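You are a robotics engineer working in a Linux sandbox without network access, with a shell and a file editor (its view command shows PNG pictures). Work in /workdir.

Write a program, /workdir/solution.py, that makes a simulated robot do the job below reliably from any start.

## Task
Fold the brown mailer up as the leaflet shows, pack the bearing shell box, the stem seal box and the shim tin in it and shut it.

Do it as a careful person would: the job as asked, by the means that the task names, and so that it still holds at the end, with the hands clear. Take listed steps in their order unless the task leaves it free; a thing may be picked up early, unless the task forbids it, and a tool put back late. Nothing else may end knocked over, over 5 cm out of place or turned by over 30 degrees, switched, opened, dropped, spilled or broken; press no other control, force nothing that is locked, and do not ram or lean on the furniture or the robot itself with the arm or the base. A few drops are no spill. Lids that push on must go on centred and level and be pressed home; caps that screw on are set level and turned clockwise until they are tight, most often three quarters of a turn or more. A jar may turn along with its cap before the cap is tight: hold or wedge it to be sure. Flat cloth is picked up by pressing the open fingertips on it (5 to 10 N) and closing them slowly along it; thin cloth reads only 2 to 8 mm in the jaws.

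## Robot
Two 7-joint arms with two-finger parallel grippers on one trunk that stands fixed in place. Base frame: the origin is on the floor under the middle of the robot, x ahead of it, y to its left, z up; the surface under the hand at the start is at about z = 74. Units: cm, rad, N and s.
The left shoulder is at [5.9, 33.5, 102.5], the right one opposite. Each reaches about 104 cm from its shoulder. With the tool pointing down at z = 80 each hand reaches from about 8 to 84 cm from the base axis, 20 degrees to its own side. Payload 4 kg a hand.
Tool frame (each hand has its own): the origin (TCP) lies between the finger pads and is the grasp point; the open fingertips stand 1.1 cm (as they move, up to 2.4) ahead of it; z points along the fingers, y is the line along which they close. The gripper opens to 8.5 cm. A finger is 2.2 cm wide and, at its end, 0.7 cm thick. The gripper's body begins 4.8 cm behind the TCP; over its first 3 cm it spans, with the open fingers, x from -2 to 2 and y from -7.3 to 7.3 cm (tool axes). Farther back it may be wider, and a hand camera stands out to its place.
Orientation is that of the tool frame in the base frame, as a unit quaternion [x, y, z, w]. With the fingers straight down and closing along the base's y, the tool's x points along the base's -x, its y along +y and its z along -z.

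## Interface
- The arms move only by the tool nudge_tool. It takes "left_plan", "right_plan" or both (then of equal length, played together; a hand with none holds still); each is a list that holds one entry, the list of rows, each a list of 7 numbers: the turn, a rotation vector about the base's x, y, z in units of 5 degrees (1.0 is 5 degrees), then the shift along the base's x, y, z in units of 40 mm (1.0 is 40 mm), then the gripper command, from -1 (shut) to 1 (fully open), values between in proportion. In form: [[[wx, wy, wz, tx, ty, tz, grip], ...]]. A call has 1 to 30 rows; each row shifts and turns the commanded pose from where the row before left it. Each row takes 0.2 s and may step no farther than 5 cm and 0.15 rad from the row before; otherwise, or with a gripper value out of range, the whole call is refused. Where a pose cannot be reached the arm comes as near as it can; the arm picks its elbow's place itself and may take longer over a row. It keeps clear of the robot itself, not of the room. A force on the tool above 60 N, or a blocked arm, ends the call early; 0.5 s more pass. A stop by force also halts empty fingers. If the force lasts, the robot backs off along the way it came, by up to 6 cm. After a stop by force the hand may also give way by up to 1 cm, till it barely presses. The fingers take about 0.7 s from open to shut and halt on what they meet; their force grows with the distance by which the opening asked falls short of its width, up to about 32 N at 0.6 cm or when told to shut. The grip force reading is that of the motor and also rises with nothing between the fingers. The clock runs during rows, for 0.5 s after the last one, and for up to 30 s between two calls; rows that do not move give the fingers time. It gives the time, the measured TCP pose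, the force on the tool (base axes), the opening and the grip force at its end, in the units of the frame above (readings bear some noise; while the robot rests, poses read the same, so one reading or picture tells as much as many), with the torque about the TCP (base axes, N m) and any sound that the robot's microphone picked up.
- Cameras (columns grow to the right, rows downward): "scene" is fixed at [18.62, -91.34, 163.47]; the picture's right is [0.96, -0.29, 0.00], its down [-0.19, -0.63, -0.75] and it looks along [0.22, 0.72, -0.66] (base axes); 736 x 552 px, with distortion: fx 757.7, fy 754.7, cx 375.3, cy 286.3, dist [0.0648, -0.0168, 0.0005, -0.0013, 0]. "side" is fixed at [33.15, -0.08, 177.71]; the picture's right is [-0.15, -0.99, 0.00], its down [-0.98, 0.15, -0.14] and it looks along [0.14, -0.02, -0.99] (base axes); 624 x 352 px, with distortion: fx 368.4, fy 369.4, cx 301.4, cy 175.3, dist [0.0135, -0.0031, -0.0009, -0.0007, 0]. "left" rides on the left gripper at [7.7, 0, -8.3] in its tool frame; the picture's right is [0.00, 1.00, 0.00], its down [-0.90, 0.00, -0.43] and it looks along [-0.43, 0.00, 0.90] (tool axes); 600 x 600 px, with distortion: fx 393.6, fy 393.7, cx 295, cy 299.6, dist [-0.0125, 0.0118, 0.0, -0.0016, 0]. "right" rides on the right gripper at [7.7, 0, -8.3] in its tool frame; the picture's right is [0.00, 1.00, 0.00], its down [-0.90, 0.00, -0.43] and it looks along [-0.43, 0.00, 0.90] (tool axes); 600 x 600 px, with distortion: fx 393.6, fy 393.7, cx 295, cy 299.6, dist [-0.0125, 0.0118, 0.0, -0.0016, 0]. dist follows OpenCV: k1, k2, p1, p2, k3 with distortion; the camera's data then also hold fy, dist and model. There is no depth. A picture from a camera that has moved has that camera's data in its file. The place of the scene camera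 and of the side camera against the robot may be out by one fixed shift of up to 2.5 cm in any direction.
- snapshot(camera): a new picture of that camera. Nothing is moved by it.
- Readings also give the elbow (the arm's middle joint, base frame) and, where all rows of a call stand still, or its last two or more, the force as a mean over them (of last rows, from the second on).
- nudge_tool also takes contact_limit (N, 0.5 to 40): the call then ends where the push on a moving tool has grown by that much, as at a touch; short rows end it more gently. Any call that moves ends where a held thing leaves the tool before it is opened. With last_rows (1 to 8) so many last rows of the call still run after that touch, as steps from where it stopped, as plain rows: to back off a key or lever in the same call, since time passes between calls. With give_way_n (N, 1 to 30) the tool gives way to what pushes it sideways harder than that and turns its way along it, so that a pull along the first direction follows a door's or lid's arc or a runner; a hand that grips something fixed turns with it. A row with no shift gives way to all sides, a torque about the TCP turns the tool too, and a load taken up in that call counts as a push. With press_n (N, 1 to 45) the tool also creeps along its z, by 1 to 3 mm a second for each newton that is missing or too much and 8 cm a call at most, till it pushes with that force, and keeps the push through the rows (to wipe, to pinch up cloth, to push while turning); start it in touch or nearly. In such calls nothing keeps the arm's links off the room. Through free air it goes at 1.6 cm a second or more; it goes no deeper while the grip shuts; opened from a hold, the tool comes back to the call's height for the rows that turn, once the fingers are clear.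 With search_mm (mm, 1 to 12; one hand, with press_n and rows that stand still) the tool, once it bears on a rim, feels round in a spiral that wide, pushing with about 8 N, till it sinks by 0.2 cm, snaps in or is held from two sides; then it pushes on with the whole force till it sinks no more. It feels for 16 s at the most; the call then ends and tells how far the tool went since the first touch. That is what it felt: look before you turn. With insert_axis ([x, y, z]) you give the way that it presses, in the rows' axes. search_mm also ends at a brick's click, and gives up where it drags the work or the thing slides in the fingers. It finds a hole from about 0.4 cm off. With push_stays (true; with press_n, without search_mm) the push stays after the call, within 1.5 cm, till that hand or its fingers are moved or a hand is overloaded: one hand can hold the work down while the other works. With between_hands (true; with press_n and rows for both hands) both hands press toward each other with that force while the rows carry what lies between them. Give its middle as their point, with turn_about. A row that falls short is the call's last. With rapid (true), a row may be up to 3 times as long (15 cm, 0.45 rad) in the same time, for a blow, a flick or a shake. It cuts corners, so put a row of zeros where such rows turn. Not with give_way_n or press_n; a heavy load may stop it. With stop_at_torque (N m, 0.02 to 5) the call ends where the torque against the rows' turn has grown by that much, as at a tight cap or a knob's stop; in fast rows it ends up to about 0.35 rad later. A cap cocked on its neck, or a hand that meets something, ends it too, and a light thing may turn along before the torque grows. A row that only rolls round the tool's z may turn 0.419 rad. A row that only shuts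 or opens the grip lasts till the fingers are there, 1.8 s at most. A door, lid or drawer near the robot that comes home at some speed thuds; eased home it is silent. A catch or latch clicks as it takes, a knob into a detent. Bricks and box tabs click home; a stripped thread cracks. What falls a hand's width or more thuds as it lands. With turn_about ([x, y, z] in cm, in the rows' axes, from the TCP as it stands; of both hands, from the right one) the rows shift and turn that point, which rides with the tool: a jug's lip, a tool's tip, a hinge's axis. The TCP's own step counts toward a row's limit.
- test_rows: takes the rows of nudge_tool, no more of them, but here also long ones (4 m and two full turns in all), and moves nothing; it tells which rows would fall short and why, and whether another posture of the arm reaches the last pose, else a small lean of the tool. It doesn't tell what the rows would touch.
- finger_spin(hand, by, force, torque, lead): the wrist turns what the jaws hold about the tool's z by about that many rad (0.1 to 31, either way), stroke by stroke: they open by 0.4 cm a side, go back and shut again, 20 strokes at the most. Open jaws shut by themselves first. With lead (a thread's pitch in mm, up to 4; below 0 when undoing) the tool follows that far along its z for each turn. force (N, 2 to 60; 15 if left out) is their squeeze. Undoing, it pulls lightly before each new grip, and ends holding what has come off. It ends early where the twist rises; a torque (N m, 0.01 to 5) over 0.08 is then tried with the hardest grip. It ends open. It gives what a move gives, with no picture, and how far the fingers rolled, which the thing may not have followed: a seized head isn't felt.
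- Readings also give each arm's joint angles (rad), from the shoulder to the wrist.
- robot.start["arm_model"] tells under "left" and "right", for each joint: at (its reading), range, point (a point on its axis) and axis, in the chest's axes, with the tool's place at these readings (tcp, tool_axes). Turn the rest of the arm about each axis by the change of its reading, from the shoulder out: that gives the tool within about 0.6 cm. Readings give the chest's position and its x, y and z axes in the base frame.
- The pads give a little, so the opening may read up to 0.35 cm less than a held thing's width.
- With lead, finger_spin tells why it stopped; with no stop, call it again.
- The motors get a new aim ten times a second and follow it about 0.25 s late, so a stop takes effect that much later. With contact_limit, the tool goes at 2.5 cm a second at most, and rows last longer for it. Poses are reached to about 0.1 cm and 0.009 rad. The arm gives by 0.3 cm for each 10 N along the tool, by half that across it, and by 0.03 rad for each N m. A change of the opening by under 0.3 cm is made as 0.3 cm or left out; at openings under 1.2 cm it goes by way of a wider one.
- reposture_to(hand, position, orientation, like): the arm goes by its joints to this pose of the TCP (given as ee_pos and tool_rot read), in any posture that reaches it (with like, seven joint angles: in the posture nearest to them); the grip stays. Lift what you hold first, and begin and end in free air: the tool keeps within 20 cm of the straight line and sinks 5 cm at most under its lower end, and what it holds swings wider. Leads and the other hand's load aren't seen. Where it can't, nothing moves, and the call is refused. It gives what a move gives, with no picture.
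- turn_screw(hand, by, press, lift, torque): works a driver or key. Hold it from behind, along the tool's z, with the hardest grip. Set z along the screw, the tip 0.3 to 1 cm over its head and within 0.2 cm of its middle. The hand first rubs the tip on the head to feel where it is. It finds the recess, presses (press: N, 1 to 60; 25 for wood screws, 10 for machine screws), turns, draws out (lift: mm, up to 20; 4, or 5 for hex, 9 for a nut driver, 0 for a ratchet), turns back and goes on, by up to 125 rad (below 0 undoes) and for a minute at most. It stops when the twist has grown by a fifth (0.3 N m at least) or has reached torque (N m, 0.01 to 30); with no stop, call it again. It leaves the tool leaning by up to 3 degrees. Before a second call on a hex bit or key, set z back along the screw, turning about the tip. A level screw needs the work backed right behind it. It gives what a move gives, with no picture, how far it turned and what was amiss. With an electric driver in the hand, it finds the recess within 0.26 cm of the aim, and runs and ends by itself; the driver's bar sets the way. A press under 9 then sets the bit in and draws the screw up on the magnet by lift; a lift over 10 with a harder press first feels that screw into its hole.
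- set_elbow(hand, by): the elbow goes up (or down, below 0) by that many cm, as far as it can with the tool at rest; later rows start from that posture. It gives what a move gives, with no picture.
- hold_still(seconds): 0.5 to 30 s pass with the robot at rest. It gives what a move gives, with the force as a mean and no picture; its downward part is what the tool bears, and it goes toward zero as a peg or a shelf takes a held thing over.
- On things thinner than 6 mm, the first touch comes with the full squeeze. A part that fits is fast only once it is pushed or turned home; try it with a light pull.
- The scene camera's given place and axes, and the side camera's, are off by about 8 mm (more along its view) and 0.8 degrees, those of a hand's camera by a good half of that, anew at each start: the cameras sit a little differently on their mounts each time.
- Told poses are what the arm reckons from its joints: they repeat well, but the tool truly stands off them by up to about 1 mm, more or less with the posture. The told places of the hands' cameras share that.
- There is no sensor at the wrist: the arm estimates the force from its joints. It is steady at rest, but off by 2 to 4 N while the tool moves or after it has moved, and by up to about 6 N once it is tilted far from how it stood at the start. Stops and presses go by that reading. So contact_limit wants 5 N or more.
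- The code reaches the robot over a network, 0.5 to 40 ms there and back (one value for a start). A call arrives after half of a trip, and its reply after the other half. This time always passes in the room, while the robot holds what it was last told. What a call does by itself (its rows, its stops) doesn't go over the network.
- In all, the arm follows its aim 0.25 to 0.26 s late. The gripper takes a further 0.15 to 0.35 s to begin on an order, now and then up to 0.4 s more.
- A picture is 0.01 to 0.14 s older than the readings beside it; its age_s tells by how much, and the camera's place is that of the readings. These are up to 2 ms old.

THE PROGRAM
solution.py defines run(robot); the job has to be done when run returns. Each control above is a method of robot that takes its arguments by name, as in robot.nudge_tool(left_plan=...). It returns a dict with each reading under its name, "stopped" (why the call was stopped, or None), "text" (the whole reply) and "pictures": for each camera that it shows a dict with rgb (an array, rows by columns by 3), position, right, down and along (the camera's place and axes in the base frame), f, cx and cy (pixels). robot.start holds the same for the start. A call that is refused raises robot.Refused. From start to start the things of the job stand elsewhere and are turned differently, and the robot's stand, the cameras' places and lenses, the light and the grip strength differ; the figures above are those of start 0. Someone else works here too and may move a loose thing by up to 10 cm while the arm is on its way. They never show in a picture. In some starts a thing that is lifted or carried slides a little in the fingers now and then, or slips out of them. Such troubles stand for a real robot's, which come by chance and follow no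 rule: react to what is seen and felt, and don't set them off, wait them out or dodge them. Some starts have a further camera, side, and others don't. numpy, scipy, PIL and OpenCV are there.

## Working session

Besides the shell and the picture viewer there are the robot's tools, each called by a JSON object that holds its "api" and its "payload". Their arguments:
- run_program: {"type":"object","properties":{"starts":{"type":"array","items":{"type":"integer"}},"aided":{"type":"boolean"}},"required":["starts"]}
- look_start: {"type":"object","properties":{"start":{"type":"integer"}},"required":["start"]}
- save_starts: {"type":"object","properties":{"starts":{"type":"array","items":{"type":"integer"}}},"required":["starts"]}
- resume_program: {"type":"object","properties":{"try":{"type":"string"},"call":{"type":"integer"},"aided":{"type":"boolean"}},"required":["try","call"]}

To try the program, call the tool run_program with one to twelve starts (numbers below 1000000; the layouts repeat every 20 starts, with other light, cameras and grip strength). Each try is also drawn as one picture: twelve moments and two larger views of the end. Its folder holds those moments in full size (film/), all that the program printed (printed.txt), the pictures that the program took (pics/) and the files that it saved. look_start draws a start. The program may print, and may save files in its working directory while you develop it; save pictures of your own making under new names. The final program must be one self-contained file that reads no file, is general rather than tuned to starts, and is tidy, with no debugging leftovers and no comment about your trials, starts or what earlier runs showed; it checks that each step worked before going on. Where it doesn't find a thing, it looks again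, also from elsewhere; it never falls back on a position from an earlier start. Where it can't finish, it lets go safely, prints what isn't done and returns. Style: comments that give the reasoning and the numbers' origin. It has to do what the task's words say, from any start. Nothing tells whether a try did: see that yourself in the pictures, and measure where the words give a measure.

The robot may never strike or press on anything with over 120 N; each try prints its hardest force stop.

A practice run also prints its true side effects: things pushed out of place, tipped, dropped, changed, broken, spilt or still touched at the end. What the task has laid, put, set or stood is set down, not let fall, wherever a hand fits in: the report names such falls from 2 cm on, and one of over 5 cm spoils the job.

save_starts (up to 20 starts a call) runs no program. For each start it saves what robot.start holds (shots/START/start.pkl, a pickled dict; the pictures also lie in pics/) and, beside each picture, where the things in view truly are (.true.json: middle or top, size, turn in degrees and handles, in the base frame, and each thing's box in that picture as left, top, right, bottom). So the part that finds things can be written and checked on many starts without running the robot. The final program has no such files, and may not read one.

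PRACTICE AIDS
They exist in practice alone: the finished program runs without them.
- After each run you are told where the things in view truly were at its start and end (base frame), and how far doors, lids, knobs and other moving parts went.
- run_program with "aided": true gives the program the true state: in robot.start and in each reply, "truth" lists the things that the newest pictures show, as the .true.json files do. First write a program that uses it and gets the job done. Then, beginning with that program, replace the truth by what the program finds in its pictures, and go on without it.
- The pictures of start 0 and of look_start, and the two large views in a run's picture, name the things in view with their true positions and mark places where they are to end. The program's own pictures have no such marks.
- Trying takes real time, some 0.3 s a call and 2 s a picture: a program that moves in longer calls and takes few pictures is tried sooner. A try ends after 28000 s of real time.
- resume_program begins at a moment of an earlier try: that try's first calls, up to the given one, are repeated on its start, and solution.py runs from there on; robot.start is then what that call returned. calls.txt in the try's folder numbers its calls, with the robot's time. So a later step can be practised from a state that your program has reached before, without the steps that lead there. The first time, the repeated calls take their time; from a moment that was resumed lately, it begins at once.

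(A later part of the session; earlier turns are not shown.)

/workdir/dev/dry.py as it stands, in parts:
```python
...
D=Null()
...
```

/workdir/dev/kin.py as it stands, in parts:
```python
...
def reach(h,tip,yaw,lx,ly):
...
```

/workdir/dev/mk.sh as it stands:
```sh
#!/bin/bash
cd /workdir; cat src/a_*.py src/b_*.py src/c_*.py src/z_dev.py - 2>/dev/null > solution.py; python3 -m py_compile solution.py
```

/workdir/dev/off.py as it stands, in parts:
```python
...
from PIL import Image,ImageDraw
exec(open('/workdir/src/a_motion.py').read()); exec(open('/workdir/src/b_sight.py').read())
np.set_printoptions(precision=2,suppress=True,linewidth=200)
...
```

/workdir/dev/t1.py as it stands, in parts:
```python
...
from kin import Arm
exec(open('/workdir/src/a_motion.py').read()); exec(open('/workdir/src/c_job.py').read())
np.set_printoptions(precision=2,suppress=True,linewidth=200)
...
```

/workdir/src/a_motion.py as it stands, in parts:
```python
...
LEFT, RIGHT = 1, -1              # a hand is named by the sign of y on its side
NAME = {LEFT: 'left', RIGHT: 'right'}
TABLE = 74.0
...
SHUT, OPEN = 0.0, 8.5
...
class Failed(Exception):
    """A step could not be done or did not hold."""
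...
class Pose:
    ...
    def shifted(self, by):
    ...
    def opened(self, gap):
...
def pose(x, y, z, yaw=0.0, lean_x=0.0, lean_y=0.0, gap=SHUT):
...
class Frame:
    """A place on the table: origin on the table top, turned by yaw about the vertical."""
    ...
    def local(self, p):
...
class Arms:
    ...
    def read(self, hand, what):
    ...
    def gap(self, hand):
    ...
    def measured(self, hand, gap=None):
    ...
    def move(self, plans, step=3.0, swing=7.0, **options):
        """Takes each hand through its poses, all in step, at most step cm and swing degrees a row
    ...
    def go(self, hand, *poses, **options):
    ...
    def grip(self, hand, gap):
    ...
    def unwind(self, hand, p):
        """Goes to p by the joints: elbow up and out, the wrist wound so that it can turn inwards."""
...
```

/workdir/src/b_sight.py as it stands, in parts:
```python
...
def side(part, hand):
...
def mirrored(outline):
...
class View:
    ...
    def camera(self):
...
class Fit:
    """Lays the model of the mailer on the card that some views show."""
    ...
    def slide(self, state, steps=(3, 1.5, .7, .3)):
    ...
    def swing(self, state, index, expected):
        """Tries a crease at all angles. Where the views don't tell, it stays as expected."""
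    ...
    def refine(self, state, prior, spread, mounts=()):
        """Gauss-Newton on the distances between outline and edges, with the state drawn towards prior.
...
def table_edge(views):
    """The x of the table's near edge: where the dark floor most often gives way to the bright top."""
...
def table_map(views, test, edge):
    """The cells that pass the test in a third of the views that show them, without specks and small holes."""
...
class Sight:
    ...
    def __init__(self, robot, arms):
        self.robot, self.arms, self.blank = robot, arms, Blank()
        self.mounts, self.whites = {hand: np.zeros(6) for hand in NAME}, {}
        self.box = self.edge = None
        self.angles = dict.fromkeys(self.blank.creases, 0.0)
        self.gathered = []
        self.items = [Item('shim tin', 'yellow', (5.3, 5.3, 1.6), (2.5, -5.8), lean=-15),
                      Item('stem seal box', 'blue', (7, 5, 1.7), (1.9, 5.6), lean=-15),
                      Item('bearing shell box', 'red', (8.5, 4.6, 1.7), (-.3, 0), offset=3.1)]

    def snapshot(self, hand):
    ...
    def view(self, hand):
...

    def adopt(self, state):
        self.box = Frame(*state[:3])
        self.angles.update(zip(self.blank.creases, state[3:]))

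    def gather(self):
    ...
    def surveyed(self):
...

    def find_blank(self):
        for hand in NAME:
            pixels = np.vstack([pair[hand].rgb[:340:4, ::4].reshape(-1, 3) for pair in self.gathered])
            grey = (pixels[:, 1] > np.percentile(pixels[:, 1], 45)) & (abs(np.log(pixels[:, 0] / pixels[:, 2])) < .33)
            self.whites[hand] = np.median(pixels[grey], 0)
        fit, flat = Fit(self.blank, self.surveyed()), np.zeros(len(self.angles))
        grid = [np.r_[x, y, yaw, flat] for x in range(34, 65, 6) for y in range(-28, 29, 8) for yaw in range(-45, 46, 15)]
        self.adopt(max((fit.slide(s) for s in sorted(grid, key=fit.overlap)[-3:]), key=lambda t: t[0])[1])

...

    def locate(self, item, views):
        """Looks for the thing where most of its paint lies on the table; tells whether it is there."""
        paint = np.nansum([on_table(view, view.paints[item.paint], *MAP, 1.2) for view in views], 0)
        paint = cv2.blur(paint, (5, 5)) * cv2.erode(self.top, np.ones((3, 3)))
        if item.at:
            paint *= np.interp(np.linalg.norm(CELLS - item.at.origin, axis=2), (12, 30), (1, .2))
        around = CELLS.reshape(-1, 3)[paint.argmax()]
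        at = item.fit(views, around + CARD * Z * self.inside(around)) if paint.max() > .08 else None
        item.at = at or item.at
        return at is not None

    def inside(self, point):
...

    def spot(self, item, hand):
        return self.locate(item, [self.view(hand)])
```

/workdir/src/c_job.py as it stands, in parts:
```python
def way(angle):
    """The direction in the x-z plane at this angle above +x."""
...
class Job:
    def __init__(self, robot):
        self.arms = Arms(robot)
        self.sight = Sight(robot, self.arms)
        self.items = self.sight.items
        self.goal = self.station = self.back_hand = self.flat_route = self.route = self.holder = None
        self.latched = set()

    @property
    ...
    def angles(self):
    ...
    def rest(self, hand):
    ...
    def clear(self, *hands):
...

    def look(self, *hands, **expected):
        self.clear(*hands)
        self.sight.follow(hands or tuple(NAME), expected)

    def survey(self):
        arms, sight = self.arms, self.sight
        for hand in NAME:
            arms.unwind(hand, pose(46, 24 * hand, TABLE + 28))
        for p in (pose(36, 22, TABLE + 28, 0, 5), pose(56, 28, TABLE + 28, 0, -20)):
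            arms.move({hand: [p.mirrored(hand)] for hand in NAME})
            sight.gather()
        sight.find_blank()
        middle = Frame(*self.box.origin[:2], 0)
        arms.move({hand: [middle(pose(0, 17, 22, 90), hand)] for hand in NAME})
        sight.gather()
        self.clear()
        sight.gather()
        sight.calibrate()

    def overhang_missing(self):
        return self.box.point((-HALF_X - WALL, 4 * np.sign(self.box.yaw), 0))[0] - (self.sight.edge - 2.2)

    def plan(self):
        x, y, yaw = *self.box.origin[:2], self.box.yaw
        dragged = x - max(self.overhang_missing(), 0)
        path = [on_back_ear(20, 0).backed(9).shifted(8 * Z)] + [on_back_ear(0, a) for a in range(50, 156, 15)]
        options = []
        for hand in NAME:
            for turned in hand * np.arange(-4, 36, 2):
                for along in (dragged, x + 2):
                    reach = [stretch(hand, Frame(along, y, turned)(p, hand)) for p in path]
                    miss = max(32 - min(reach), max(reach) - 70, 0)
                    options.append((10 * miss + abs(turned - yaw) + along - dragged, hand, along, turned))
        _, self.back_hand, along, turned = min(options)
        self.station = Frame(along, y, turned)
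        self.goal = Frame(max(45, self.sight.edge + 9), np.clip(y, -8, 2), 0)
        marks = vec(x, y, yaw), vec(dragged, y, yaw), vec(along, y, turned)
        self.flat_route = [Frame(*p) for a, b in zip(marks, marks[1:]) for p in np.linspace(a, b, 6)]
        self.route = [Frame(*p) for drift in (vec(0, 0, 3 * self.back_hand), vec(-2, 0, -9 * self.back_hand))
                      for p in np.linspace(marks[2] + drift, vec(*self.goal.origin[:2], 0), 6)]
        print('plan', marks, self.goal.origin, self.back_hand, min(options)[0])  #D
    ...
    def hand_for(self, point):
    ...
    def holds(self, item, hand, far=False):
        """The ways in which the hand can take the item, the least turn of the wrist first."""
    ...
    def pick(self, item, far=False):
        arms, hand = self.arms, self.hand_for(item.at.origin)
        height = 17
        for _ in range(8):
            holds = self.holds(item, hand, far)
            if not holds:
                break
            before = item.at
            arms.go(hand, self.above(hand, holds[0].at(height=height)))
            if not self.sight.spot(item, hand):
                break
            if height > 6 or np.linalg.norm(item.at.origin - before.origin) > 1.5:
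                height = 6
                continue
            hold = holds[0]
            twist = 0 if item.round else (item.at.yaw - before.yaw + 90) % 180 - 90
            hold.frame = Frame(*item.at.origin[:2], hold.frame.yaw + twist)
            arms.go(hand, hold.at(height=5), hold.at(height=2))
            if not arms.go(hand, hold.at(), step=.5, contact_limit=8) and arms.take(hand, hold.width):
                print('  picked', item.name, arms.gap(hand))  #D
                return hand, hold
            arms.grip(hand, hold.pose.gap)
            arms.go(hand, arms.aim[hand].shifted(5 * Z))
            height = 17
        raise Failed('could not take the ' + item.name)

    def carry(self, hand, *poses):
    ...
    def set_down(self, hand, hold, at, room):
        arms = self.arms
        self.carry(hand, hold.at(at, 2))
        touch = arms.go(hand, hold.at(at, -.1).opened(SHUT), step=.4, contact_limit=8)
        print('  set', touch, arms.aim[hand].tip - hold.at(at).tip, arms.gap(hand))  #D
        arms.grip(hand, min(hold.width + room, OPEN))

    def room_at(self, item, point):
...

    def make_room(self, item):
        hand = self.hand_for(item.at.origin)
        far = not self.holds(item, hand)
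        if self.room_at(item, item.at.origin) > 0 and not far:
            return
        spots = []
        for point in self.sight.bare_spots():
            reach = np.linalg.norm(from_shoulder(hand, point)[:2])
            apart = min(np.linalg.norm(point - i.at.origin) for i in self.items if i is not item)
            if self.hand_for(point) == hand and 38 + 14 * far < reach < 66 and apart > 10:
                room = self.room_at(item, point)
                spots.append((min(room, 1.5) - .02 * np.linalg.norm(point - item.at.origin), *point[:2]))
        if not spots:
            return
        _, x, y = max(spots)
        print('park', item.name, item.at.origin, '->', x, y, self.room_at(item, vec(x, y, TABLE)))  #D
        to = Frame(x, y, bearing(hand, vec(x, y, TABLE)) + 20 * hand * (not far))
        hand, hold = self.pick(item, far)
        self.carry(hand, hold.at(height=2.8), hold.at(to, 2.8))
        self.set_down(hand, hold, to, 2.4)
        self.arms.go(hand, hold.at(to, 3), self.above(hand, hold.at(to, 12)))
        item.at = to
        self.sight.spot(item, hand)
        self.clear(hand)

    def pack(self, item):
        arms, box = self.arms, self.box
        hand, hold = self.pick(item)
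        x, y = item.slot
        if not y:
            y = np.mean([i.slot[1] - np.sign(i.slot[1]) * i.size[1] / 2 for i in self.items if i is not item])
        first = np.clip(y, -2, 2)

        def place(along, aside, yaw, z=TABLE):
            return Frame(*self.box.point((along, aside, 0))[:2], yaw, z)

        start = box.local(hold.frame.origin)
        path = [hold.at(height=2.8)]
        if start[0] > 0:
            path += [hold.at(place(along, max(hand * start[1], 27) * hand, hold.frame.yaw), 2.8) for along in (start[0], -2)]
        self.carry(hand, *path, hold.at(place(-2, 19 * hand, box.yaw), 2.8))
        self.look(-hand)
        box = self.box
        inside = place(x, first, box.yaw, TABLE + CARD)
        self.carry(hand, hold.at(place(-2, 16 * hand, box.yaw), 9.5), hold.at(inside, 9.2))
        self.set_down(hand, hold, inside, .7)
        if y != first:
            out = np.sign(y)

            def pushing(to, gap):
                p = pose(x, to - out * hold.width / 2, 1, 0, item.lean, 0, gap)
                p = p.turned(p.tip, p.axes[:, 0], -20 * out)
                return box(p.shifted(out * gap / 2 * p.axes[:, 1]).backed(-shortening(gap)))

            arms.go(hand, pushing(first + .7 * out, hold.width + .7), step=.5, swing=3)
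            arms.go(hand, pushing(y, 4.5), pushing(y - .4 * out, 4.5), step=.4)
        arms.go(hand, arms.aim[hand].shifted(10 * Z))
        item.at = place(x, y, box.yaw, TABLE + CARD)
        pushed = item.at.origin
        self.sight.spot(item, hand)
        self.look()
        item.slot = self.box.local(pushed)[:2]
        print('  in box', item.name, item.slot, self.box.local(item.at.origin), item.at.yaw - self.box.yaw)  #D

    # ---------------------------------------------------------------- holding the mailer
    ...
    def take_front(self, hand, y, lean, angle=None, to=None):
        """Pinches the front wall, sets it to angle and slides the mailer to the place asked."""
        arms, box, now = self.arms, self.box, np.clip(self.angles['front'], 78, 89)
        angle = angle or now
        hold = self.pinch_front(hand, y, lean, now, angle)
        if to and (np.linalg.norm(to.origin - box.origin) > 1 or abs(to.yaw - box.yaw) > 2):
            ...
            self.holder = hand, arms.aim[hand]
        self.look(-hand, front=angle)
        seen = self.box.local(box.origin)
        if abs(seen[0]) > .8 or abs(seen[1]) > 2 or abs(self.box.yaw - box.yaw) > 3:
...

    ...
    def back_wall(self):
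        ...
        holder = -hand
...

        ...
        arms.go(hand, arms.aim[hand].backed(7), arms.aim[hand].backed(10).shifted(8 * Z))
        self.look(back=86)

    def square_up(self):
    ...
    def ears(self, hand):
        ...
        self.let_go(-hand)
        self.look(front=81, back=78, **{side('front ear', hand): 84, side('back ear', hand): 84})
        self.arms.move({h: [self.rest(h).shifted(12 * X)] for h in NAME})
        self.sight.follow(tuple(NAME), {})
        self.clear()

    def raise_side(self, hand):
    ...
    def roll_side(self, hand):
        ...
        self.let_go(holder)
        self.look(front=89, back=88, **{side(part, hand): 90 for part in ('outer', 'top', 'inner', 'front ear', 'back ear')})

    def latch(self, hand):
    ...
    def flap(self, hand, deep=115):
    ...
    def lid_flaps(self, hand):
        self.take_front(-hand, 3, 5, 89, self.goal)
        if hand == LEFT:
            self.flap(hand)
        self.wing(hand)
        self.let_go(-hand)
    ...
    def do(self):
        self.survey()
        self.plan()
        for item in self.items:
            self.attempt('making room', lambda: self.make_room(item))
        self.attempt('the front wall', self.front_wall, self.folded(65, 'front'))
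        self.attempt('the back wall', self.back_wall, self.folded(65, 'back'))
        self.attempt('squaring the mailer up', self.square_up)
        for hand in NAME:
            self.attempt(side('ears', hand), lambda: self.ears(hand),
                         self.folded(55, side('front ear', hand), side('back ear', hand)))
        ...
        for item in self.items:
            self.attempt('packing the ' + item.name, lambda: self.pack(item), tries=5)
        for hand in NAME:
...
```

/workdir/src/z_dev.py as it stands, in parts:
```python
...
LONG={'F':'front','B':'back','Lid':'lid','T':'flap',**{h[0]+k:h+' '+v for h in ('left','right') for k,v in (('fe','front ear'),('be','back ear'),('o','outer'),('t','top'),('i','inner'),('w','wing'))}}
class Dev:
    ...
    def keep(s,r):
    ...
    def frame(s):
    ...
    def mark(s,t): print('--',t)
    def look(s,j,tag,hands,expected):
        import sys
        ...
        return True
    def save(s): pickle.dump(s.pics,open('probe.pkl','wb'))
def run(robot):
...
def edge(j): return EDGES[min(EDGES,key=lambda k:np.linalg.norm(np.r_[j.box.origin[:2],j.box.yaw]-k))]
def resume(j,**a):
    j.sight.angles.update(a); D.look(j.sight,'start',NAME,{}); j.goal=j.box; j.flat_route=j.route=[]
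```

View /workdir/dev/b.png

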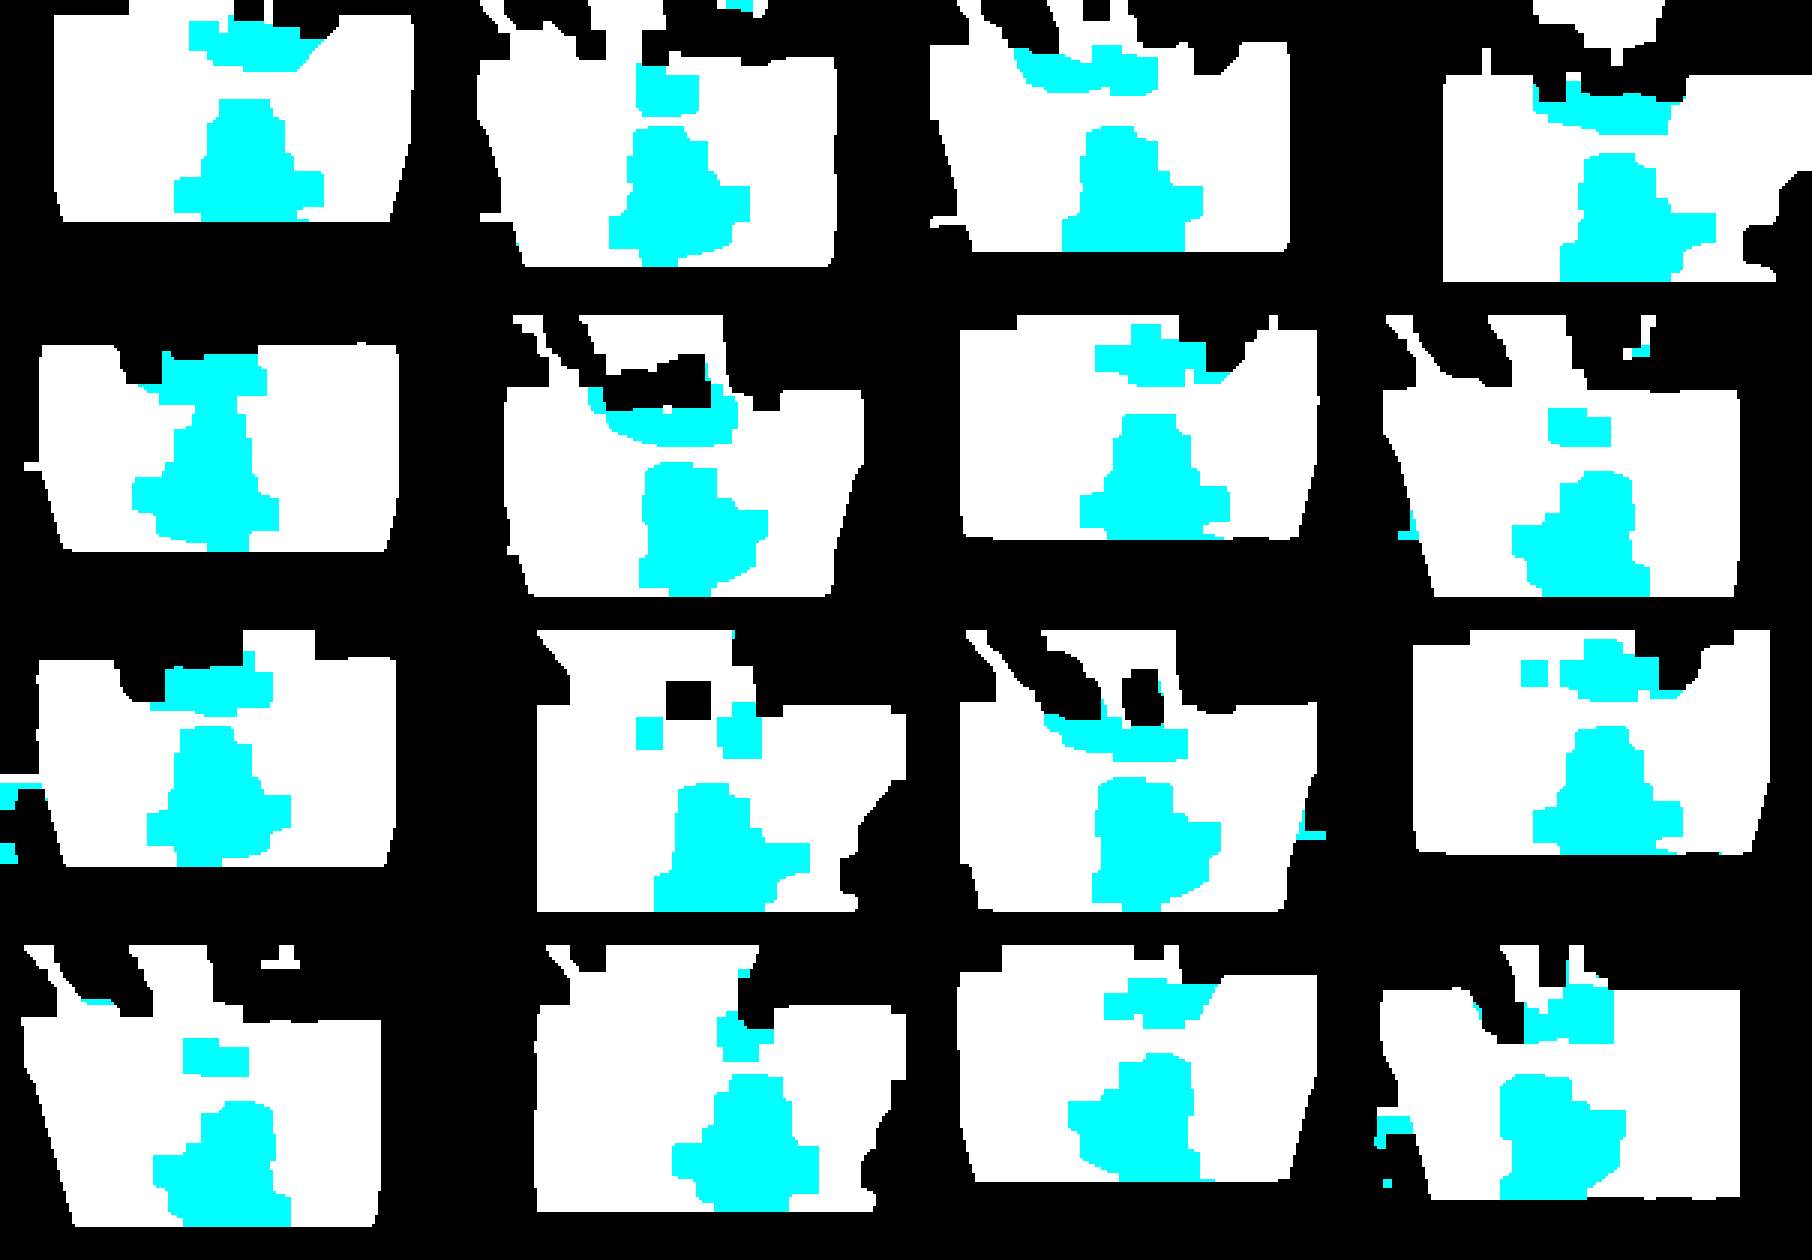

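View /workdir/dev/a.png

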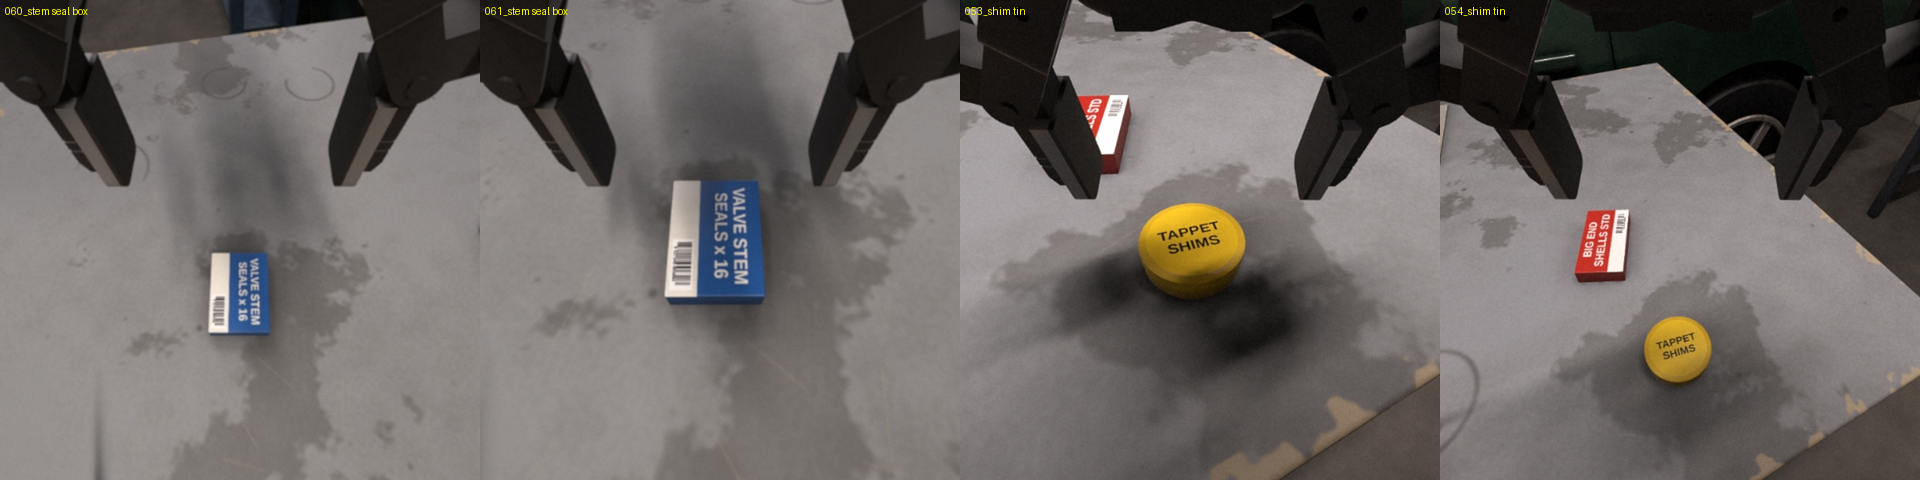

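```bash
cd /workdir; grep -H -B2 -A3 "LEFT THE TOOL\|lost what" runs/*/log.txt | grep -v joints | cut -c1-230 | tail -70; ls runs/071_start61; grep -il "someone\|was moved" runs/*/*.txt | head
```

```text
runs/071_start61/log.txt-park stem seal box [85.7 18.1 74. ] -> 70.5 20.200000000000003 2.926807358704856
runs/071_start61/log.txt-  picked stem seal box 7.0
runs/071_start61/log.txt:  LEFT THE TOOL stopped in row 7 (left hand): the held thing left the tool; the commanded pose is now the measured one {1: np.float64(7.0)} [0.0, 0.0]
runs/071_start61/log.txt:making room: the left hand lost what it held
runs/071_start61/log.txt-== 010_back_off_ t=45 [55.2 -7.3  0.1] 3 t0  | L [ 1 -1  2] R [ 0  0 -1]
runs/071_start61/log.txt-park stem seal box [82.8 18.4 74. ] -> 70.5 20.200000000000003 2.926807358704856
--
runs/071_start70/log.txt--- packing the stem seal box
runs/071_start70/log.txt-  picked stem seal box 5.0
runs/071_start70/log.txt:  LEFT THE TOOL stopped in row 11 (left hand): the held thing left the tool; the commanded pose is now the measured one {1: np.float64(5.0)} [3.92, 0.0]
runs/071_start70/log.txt:packing the stem seal box: the left hand lost what it held
runs/071_start70/log.txt-== 059_back_off_ t=565 [44.  -8.   0.1] 0 t0 F=89 lfe=90 li=91 lo=90 lt=88 rfe=90 ri=85 ro=90 rt=94 | L [2 3 0] R [ 2  1 -1]
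runs/071_start70/log.txt-  picked stem seal box 5.0
calls.txt
film
film.png
log.txt
pics
printed.txt
probe.pkl
solution.py
```

```bash
cd /workdir; python3 - <<'E'
exec(open('/workdir/dev/off.py').read())
for run in sorted(glob.glob('runs/0[4567]*')):
    try: d=pickle.load(open(run+'/probe.pkl','rb'))
    except: continue
    last={}; out=[]
    for k,p in d.items():
        t=p.get('truth') or {}
        for n in('shim tin','stem seal box','bearing shell box','brown mailer'):
            if n in t:
                c=np.array(t[n]['centre'])
                if n in last and np.linalg.norm(c-last[n][0])>.25:
                    lk=last[n][1]
                    if (n!='brown mailer' and (k[4:]==n and lk[4:]==n or k[4:]==n and 'pack' not in lk or 'back_off' in k) and c[2]<74.95) or (n=='brown mailer' and ('survey' in k or 'press_floor' in k)): out.append('%s %s->%s %s'%(n[:7],lk[:12],k[:12],(c-last[n][0]).round(1)))
                last[n]=c,k
    if out: print(run[5:],'; '.join(out))
E
grep -n "in box\|  set \|picked" runs/071_*/log.txt | cut -c6-130 | grep -v "set False\|picked" | head -40
```

```text
064_start41 stem se 009_stem sea->010_stem sea [-15.2   2.1   0. ]
064_start43 bearing 009_bearing ->010_bearing  [ 0.5 -5.6  0. ]
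064_start55 bearing 009_bearing ->010_bearing  [-8.7 -3.4  0. ]
065_start41 stem se 009_stem sea->010_stem sea [-15.1   2.1   0. ]; bearing 012_bearing ->013_bearing  [ 1.1 -3.   0. ]
065_start43 bearing 008_bearing ->009_bearing  [ 1.5 -1.1  0.1]; bearing 009_bearing ->010_bearing  [ 5.7 -3.7 -0.1]; bearing 011_bearing ->012_bearing  [-6.7 -0.8  0. ]
065_start50 shim ti 009_shim tin->010_shim tin [20.9 -2.2  0. ]; stem se 012_stem sea->013_stem sea [8.7 2.3 0. ]; bearing 015_bearing ->016_bearing  [18.  6.  0.]
065_start58 shim ti 009_shim tin->010_shim tin [ 5.8 -3.2  0. ]; bearing 012_bearing ->013_bearing  [10.1 -3.1  0. ]
071_start61 stem se 009_stem sea->010_back_off [-2.9  0.3  0. ]; stem se 013_stem sea->014_stem sea [-12.2   1.8   0. ]; bearing 016_bearing ->017_bearing  [ 1.2 -2.9  0. ]
071_start67 shim ti 009_shim tin->010_shim tin [ 1.  -3.7  0. ]; bearing 012_bearing ->013_bearing  [26.6  5.9  0. ]
071_start69 shim ti 009_shim tin->010_shim tin [ 1.9 -1.5  0. ]
071_start70 shim ti 009_shim tin->010_shim tin [20.5 -2.   0. ]; stem se 012_stem sea->013_stem sea [8.6 2.3 0. ]; bearing 015_bearing ->016_bearing  [17.7  5.2  0. ]; stem se 058_stem sea->059_back_off [-9.9  0.3  0. ]
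071_start78 shim ti 009_shim tin->010_shim tin [ 5.9 -3.1  0. ]; bearing 012_bearing ->013_bearing  [10.2 -3.   0. ]
071_start61/log.txt:73:  in box shim tin [ 2.6 -5.7  0. ] -73.0
071_start61/log.txt:76:  set True [-0.06 -0.15  0.37] 4.99
071_start61/log.txt:79:  in box stem seal box [-1.  6.  0.] -179.0
071_start61/log.txt:85:  in box bearing shell box [ 0.3 -0.6  0. ] 0.0
071_start67/log.txt:62:  set True [-0.25  0.03 -0.  ] 5.24
071_start67/log.txt:65:  in box shim tin [ 2.81 -5.75  0.  ] -4.927118580912449
071_start67/log.txt:68:  set True [-0.21 -0.01 -0.64] 5.0
071_start67/log.txt:71:  in box stem seal box [-1.31  5.88  0.  ] 1.072881419087551
071_start67/log.txt:77:  in box bearing shell box [ 0.41 -0.59  0.  ] 0.07288141908755108
071_start69/log.txt:62:  in box shim tin [ 2.6 -5.4  0. ] 155.0
071_start69/log.txt:65:  set True [-0.02  0.19 -0.61] 5.02
071_start69/log.txt:68:  in box stem seal box [-1.1  6.   0. ] 1.0
071_start69/log.txt:71:  set True [ 0.24  0.31 -0.17] 4.6
071_start69/log.txt:74:  in box bearing shell box [ 0.9 -0.2  0. ] -180.0
071_start70/log.txt:67:  set True [-0.1  -0.17 -0.36] 5.32
071_start70/log.txt:70:  in box shim tin [ 2.5 -5.7  0. ] 173.0
071_start70/log.txt:81:  in box stem seal box [-0.9  5.9  0. ] -179.0
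071_start70/log.txt:87:  in box bearing shell box [ 0.3 -0.5  0. ] 180.0
071_start73/log.txt:59:  in box shim tin [ 2.4 -5.9  0. ] -141.0
071_start73/log.txt:65:  in box stem seal box [-1.2  5.9  0. ] -178.0
071_start73/log.txt:71:  in box bearing shell box [ 0.3 -0.6  0. ] -180.0
071_start78/log.txt:64:  set True [-0.05 -0.21 -0.43] 5.28
071_start78/log.txt:67:  in box shim tin [ 2.7 -5.7  0. ] 170.0
071_start78/log.txt:73:  in box stem seal box [-0.3  6.1  0. ] -179.0
071_start78/log.txt:79:  in box bearing shell box [ 0.3 -0.5  0. ] -180.0
```

```bash
cd /workdir; cp src/c_job.py dev/c_job_v6.py; python3 - <<'E'
s=open('src/b_sight.py').read()
old=s[s.index("    def find_blank(self):"):s.index("    def locate(self")]
s=s.replace(old,'''    def anywhere(self, fit, state):
        """The best place for the mailer in this shape, from a grid over all that the hands can reach."""
        grid = [np.r_[x, y, yaw, state[3:]] for x in range(34, 65, 6) for y in range(-28, 29, 8) for yaw in range(-45, 46, 15)]
        return max((fit.slide(s) for s in sorted(grid, key=fit.overlap)[-3:]), key=lambda t: t[0])[1]

    def find_blank(self):
        for hand in NAME:
            pixels = np.vstack([pair[hand].rgb[:340:4, ::4].reshape(-1, 3) for pair in self.gathered])
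            grey = (pixels[:, 1] > np.percentile(pixels[:, 1], 45)) & (abs(np.log(pixels[:, 0] / pixels[:, 2])) < .33)
            self.whites[hand] = np.median(pixels[grey], 0)
        self.adopt(self.anywhere(Fit(self.blank, self.surveyed()), np.zeros(3 + len(self.angles))))

    def calibrate(self):
        """Fits the flat blank and both cameras' mounts to all the views gathered; tells whether they agree."""
        fit, state = Fit(self.blank, self.surveyed()), self.state()
        state, share = fit.refine(state, state, np.r_[10, 10, 20, [.3] * len(self.angles)], list(self.mounts.values()))
        self.adopt(state, ())
        self.gathered, self.edge = [], table_edge(fit.views)
        self.bare = table_map(fit.views, lambda v: (v.tan < .12) & (v.bright > -.4), self.edge)
        self.top = table_map(fit.views, lambda v: (v.tan < .12) & (v.bright > -.4) | (v.tan > .36), self.edge)
        for item in self.items:
            self.locate(item, fit.views)
        self.share = share  #D
        D.seen(self, fit.views, share, 'calibrate', {})
        return share > .7

    def follow(self, hands, expected):
        """Finds the mailer anew, and tells whether the model fits. expected names the creases that
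        were worked on and where they should now be."""
        fit = Fit(self.blank, [self.view(hand) for hand in hands])
        hoped = self.state(**expected)

        def settle(state, creases):
            free = [3 + self.blank.creases.index(crease) for crease in creases]
            for index in free:
                state = fit.swing(state, index, hoped[index])
            _, state = fit.slide(state, (1.5, .7, .3))
            spread = np.r_[10, 10, 20, [3.0] * len(self.angles)]
            spread[free] = 10
            state, share = fit.refine(state, state, spread)
            return share, state, creases

        _, near = max(fit.slide(hoped), fit.slide(self.state()), key=lambda t: t[0])
        share, state, creases = settle(near, expected)
        if share < .65:
            # Either the mailer is far from where it was, or some other crease has given way.
            print('  POOR %.2f' % share)  #D
            others = settle(self.anywhere(fit, state), expected), settle(state, self.blank.creases)
            share, state, creases = max((share + .05, state, creases), *others, key=lambda t: t[0])
        self.adopt(state, creases)
        self.share, self.fit = share, fit  #D
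        D.seen(self, fit.views, share, 'follow', expected, state)
        return share > .5

''')
s=s.replace('''    def adopt(self, state):
        self.box = Frame(*state[:3])
        self.angles.update(zip(self.blank.creases, state[3:]))
''','''    def adopt(self, state, creases=()):
        self.box = Frame(*state[:3])
        self.angles.update({c: angle for c, angle in zip(self.blank.creases, state[3:]) if c in creases})
''')
s=s.replace('''    def spot(self, item, hand):
        return self.locate(item, [self.view(hand)])
''','''    def spot(self, item, *hands):
        views = [self.view(hand) for hand in hands]
        found = self.locate(item, views)
        D.spotted(self, views, item, item.at if found else None)
        return found

    def held(self, item, hand, expected):
        """Where the thing really is that should be at this place between the fingers."""
        views = [self.view(hand)]
        at = item.fit(views, expected.origin)
        D.spotted(self, views, item, at, 'held')
        return at or expected
''')
s=s.replace("        self.box = self.edge = None\n","        self.box = self.edge = self.bare = self.top = None\n")
open('src/b_sight.py','w').write(s)

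s=open('src/c_job.py').read()
def rep(a,b):
    global s
    assert s.count(a)==1,(s.count(a),a); s=s.replace(a,b)
old=s[s.index("    def look(self"):s.index("    def overhang_missing")]
rep(old,'''    def look(self, *hands, **expected):
        """Finds the mailer from the hands' rest places or, failing that, from farther ahead."""
        hands = hands or tuple(NAME)
        self.clear(*hands)
        if not self.sight.follow(hands, expected):
            self.look_ahead(*hands, **expected)

    def look_ahead(self, *hands, **expected):
        self.arms.move({hand: [self.rest(hand).shifted(12 * X)] for hand in hands})
        seen = self.sight.follow(hands, expected)
        self.clear(*hands)
        if not seen:
            raise Failed('the mailer does not look as it should')

    def lookouts(self):
        """Brings both hands to where they see the near and then the far half of the table."""
        y = self.box.origin[1] if self.box else 0
        for p in (pose(36, 22, TABLE + 28, 0, 5), pose(56, 28, TABLE + 28, 0, -20)):
            self.arms.move({hand: [p.mirrored(hand).shifted(y * Y)] for hand in NAME})
            yield

    def survey(self):
        arms, sight = self.arms, self.sight
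        for hand in NAME:
            arms.unwind(hand, pose(46, 24 * hand, TABLE + 28))
        for _ in range(3):
            for _ in self.lookouts():
                sight.gather()
            sight.find_blank()
            middle = Frame(*self.box.origin[:2], 0)
            arms.move({hand: [middle(pose(0, 17, 22, 90), hand)] for hand in NAME})
            sight.gather()
            self.clear()
            sight.gather()
            if sight.calibrate() and all(item.at for item in self.items):
                return self.plan()
        raise Failed('the blank or one of the three things was not found')

    def find(self, item):
        """Looks for a thing that is not where it was, with both hands and from several places."""
        self.clear()
        found = self.sight.spot(item, *NAME) or any(self.sight.spot(item, *NAME) for _ in self.lookouts())
        self.clear()
        if not found:
            raise Failed('the %s is nowhere to be seen' % item.name)

''')
rep('''            if not self.sight.spot(item, hand):
                break
            if height > 6 or np.linalg.norm(item.at.origin - before.origin) > 1.5:''','''            if not self.sight.spot(item, hand):
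                break
            if height > 6 or np.linalg.norm(item.at.origin - before.origin) > .8:''')
rep('''        arms, hand = self.arms, self.hand_for(item.at.origin)
        height = 17
''','''        arms, hand = self.arms, self.hand_for(item.at.origin)
        height, self.astray = 17, item
''')
rep('''        touch = arms.go(hand, hold.at(at, -.1).opened(SHUT), step=.4, contact_limit=8)
        print('  set', touch, arms.aim[hand].tip - hold.at(at).tip, arms.gap(hand))  #D
        arms.grip(hand, min(hold.width + room, OPEN))
''','''        touch = arms.go(hand, hold.at(at, -.1).opened(SHUT), step=.4, contact_limit=8)
        print('  set', touch, arms.aim[hand].tip - hold.at(at).tip, arms.gap(hand))  #D
        arms.grip(hand, min(hold.width + room, OPEN))
''')
rep('''    def make_room(self, item):
        hand = self.hand_for(item.at.origin)
        far = not self.holds(item, hand)
        if self.room_at(item, item.at.origin) > 0 and not far:
''','''    def make_room(self, item):
        if self.astray is item:
            self.find(item)
        hand = self.hand_for(item.at.origin)
        far = not self.holds(item, hand)
        if self.room_at(item, item.at.origin) > 0 and not far or self.sight.inside(item.at.origin):
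''')
rep('''        self.sight.spot(item, hand)
        self.clear(hand)
''','''        if not self.sight.spot(item, hand):
            raise Failed('the %s is not where it was put' % item.name)
        self.astray = None
        self.clear(hand)
''')
rep('''        arms, box = self.arms, self.box
        hand, hold = self.pick(item)
''','''        self.make_room(item)
        if self.sight.inside(item.at.origin):
            return
        arms, box = self.arms, self.box
        hand, hold = self.pick(item)
''')
rep('''        self.carry(hand, *path, hold.at(place(-2, 19 * hand, box.yaw), 2.8))
        self.look(-hand)
''','''        beside = place(-2, 19 * hand, box.yaw, TABLE + 2.8)
        self.carry(hand, *path, hold.at(beside))
        self.look(-hand)
        slid = beside.local(self.sight.held(item, hand, beside).origin)[0]
        print('  slid %.2f' % slid)  #D
        if abs(slid) > .5:
            hold.pose = hold.pose.shifted(-np.clip(slid, -2, 2) * X)
''')
rep('''        pushed = item.at.origin
        self.sight.spot(item, hand)
        self.look()
        item.slot = self.box.local(pushed)[:2]
        print('  in box', item.name, item.slot, self.box.local(item.at.origin), item.at.yaw - self.box.yaw)  #D
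''','''        seen = self.sight.spot(item, hand)
        self.look()
        if not seen:
            self.find(item)
        item.slot = self.box.local(item.at.origin)[:2]
        print('  in box', item.name, item.slot, item.at.yaw - self.box.yaw)  #D
''')
rep("        self.latched = set()\n","        self.latched, self.astray = set(), None\n")
rep("        self.look(-hand, front=angle)\n","        self.angles['front'] = angle\n        self.look(-hand)\n")
rep("        self.look(back=86)\n","        self.look(front=81, back=86, **{side('back ear', hand): -15})\n")
rep('''        self.look(front=81, back=78, **{side('front ear', hand): 84, side('back ear', hand): 84})
        self.arms.move({h: [self.rest(h).shifted(12 * X)] for h in NAME})
        self.sight.follow(tuple(NAME), {})
        self.clear()
''','''        self.look_ahead(*NAME, front=81, back=78, **{side('front ear', hand): 84, side('back ear', hand): 84})
''')
rep('''        self.look(front=89, back=88, **{side(part, hand): 90 for part in ('outer', 'top', 'inner', 'front ear', 'back ear')})
''','''        rolled = {side(part, hand): 90 for part in ('outer', 'top', 'inner', 'front ear', 'back ear')}
        if hand in self.latched:
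            self.angles.update(rolled, front=89, back=88)
        self.look(**{} if hand in self.latched else rolled)
''')
rep('''        if hand == LEFT:
            self.flap(hand)
''','''        if self.angles['flap'] < 50:
            self.flap(hand)
''')
rep('''        self.survey()
        self.plan()
''','''        self.survey()
''')
rep("lambda: self.pack(item), tries=5)","lambda: self.pack(item), lambda: self.sight.inside(item.at.origin), tries=5)")
open('src/c_job.py','w').write(s)

s=open('src/a_motion.py').read()
open('src/a_motion.py','w').write(s)

s=open('src/z_dev.py').read()
old=s[s.index("    def look(s,j,tag"):s.index("    def save(s)")]
s=s.replace(old,'''    def snapshot(s,camera):
        import sys
        r=s.keep(s.r.snapshot(camera=camera)); p=r['pictures'][camera]; f=sys._getframe(1); names=[]
        while f: names.append(f.f_code.co_name); j=f.f_locals.get('self'); s.sight=j if type(j).__name__=='Sight' else getattr(s,'sight',None); f=f.f_back
        who=[n for n in names if n in('survey','find','held','spot','press_floor','take_front','back_off','front_wall','back_wall','square_up','ears','raise_side','roll_side','pack','lid_flaps','shut_lid','resume')]+['x']
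        who=who[1] if who[0]=='spot' and who[1]=='find' else who[0]; a=s.sight.arms
        k='%03d_%s_%s'%(len(s.pics),who,camera[0]); s.new=getattr(s,'new',[])[-7:]+[k]
        s.pics[k]=dict(p,truth=s.fresh,call=s.calls,hands={h:(a.measured(h).tip,a.measured(h).axes,a.gap(h)) for h in NAME})
        return r
    def merged(s,n):
        t={}
        for k in s.new[-n:]: t.update(s.pics[k]['truth'])
        return t,s.new[-n]
    def seen(s,S,views,share,what,expected,state=None):
        t,k=s.merged(len(views)); s.fresh=t; st=S.state() if state is None else state
        for q in s.new[-len(views):]: s.pics[q].update(state=st,expected=dict(expected),mounts={h:m.copy() for h,m in S.mounts.items()},whites=S.whites)
        est=dict(zip(S.blank.creases,st[3:])); SH={v:q for q,v in LONG.items()}; a=s.ang() if t else {}; err=''
        if 'brown mailer' in t: f=s.frame(); err='err%s'%(st[:3]-np.r_[f.origin[:2],f.yaw]).round(1)
        ang=' '.join('%s=%.0f%s'%(SH[c],v,'/%.0f'%a[SH[c]] if SH[c] in a else '') for c,v in est.items() if c in expected or abs(a.get(SH[c],v)-v)>8)
        print('==',k,'c%d t%.0f'%(s.calls,s.last['time_s']),st[:3].round(1),err,'q%.2f'%share,ang)
        if what=='calibrate': print('   edge %.1f'%S.edge,*['%s %s'%(i.paint,i.at and np.r_[i.at.origin[:2],i.at.yaw].round(1)) for i in S.items])
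        if not hasattr(s,'states'): s.states={}
        s.states[s.calls]=dict(angles=dict(S.angles),box=S.box and np.r_[S.box.origin[:2],S.box.yaw],mounts=[m.tolist() for m in S.mounts.values()])
    def spotted(s,S,views,item,at,what='spot'):
        t,k=s.merged(len(views)); t=t.get(item.name)
        for q in s.new[-len(views):]: s.pics[q].update(item=item.name,at=at and np.r_[at.origin[:2],at.yaw,at.origin[2]],mounts={h:m.copy() for h,m in S.mounts.items()},whites=S.whites)
        e='' if not(t and at) else 'err%s z%.1f t%s'%(np.r_[at.origin[:2]-t['centre'][:2],0 if item.round else (at.yaw-t['yaw']+90)%180-90].round(1),t['centre'][2]-74-item.size[2]/2,t['tilt'])
        print('  ',k,item.paint,at and np.r_[at.origin[:2],at.yaw].round(1),e)
''')
s=s[:s.index("EDGES=")]+s[s.index("EDGES="):s.index("def resume")]
open('src/z_dev.py','w').write(s)
E
cat dev/dry.py; cat dev/log.sh
dev/mk.sh <<'E'
def test(j):
    j.survey()
    for i in j.items:
        h=j.hand_for(i.at.origin); far=not j.holds(i,h); r=j.room_at(i,i.at.origin)
        print(i.paint,h,far,'%.1f'%r)
    pickle.dump((j.sight.bare,j.sight.top,j.sight.edge,j.sight.state(),[np.r_[i.at.origin[:2],i.at.yaw] for i in j.items]),open('map.pkl','wb'))
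E
```

```text
# kinematic dry run: ideal world, reports reach problems
import sys; sys.path.insert(0,'/workdir/dev')
import common, kin
src=''.join(open('/workdir/src/'+f).read() for f in ('a_motion.py','b_sight.py','c_job.py','z_dev.py')).replace('print(','(lambda *a,**k:0)(')
exec(src)
class Null:
    chunk=30
    def __getattr__(s,n): return lambda *a,**k: True
D=Null()
def who():
    f=sys._getframe(); n=[]
    while f: n.append(f.f_code.co_name); f=f.f_back
    return '/'.join(x for x in n[::-1] if x in vars(Job) and x not in('do',))
class Fake:
    def __init__(s,st):
        s.start=st; s.r=dict(st); s.r['text']=''; s.r['stopped']=None; s.bad={}; s.arm={h:kin.Arm(h) for h in('left','right')}; s.t=0
    def nudge_tool(s,**k):
        for h in ('left','right'):
            if h+'_plan' not in k: continue
            p=np.array(s.r[h+'_ee_pos'],float); R=Rotation.from_quat(s.r[h+'_tool_rot']).as_matrix()
            for row in k[h+'_plan'][0]:
                row=np.array(row); assert np.linalg.norm(row[3:6])*4<=5.001 and np.radians(np.linalg.norm(row[:3])*5)<=.1501 and abs(row[6])<=1,(who(),row)
                p=p+row[3:6]*4; R=Rotation.from_rotvec(np.radians(row[:3]*5)).as_matrix()@R
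                st=stretch(1 if h=='left' else -1,Pose(p+TIP*R[:,2],R))
                if not 27<st<72.5:
                    o=s.bad.get((who(),h),50); s.bad[who(),h]=round(st if abs(st-50)>abs(o-50) else o,1)
            s.r[h+'_ee_pos']=p; s.r[h+'_tool_rot']=Rotation.from_matrix(R).as_quat()
        s.t+=.5+.2*len(k.get('left_plan',k.get('right_plan'))[0])
        s.r['text']='heard: click'; return dict(s.r)
    def hold_still(s,seconds): s.t+=seconds; return dict(s.r)
    def reposture_to(s,hand,position,orientation,like): s.r[hand+'_ee_pos']=position; s.r[hand+'_tool_rot']=orientation; return dict(s.r)
def gap(s,h):
    f=sys._getframe(1)
    while f:
        if f.f_code.co_name in('pick','carry'): return f.f_locals['hold'].width if 'hold' in f.f_locals else 0
        if f.f_code.co_name=='take': return f.f_locals['width']
        if f.f_code.co_name=='roll_side': return .92
        if f.f_code.co_name=='shut_lid': return s.aim[h].gap
        f=f.f_back
    return .29
Arms.gap=gap; Arms.check_holds=lambda s:0
for n in map(int,sys.argv[1:] or range(20)):
    th=common.truth(n); x,y,a=common.frame(th); r=Fake(common.start(n)); j=Job(r); s=j.sight; s.box=Frame(x,y,a); parks=[]
    for i in j.items: i.at=Frame(*th[i.name]['centre'][:2],th[i.name]['yaw'])
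    def follow(hands,e):
        s.angles.update(e)
        if who().endswith('front_wall/look') and not e: s.box=Frame(s.box.origin[0]-j.overhang_missing(),s.box.origin[1],s.box.yaw)
        if who().endswith('back_wall/look'): s.box=Frame(s.box.origin[0]-2,s.box.origin[1],s.box.yaw-7*j.back_hand)
    s.follow=follow
    mr=j.make_room
    def make_room(i):
        b=i.at; mr(i); parks.append('%s%s%.0f'%(i.name[1],'>' if i.at is not b else ' ',j.room_at(i,i.at.origin)))
    j.make_room=make_room
    try: j.do()
    except Failed as e: print('FAIL',who(),e)
    print(n,'t%.0f'%r.t,'st(%.0f,%.0f)'%(j.station.origin[0]-x,j.station.yaw-a),parks,r.bad)
#!/bin/bash
# prints the newest run's log(s) compactly
cd /workdir/runs; n=$(ls | tail -1 | cut -d_ -f1); for d in ${1:-$n}_*; do echo "#### $d"; cut -c1-190 $d/log.txt | sed 's/joints.*call/call/' | awk '/^ +call/{printf " %s %s",$1,$2; next} {printf "\n%s",$0}' | grep -v '^$' | grep -v "${2:-zzzz}"; done
```

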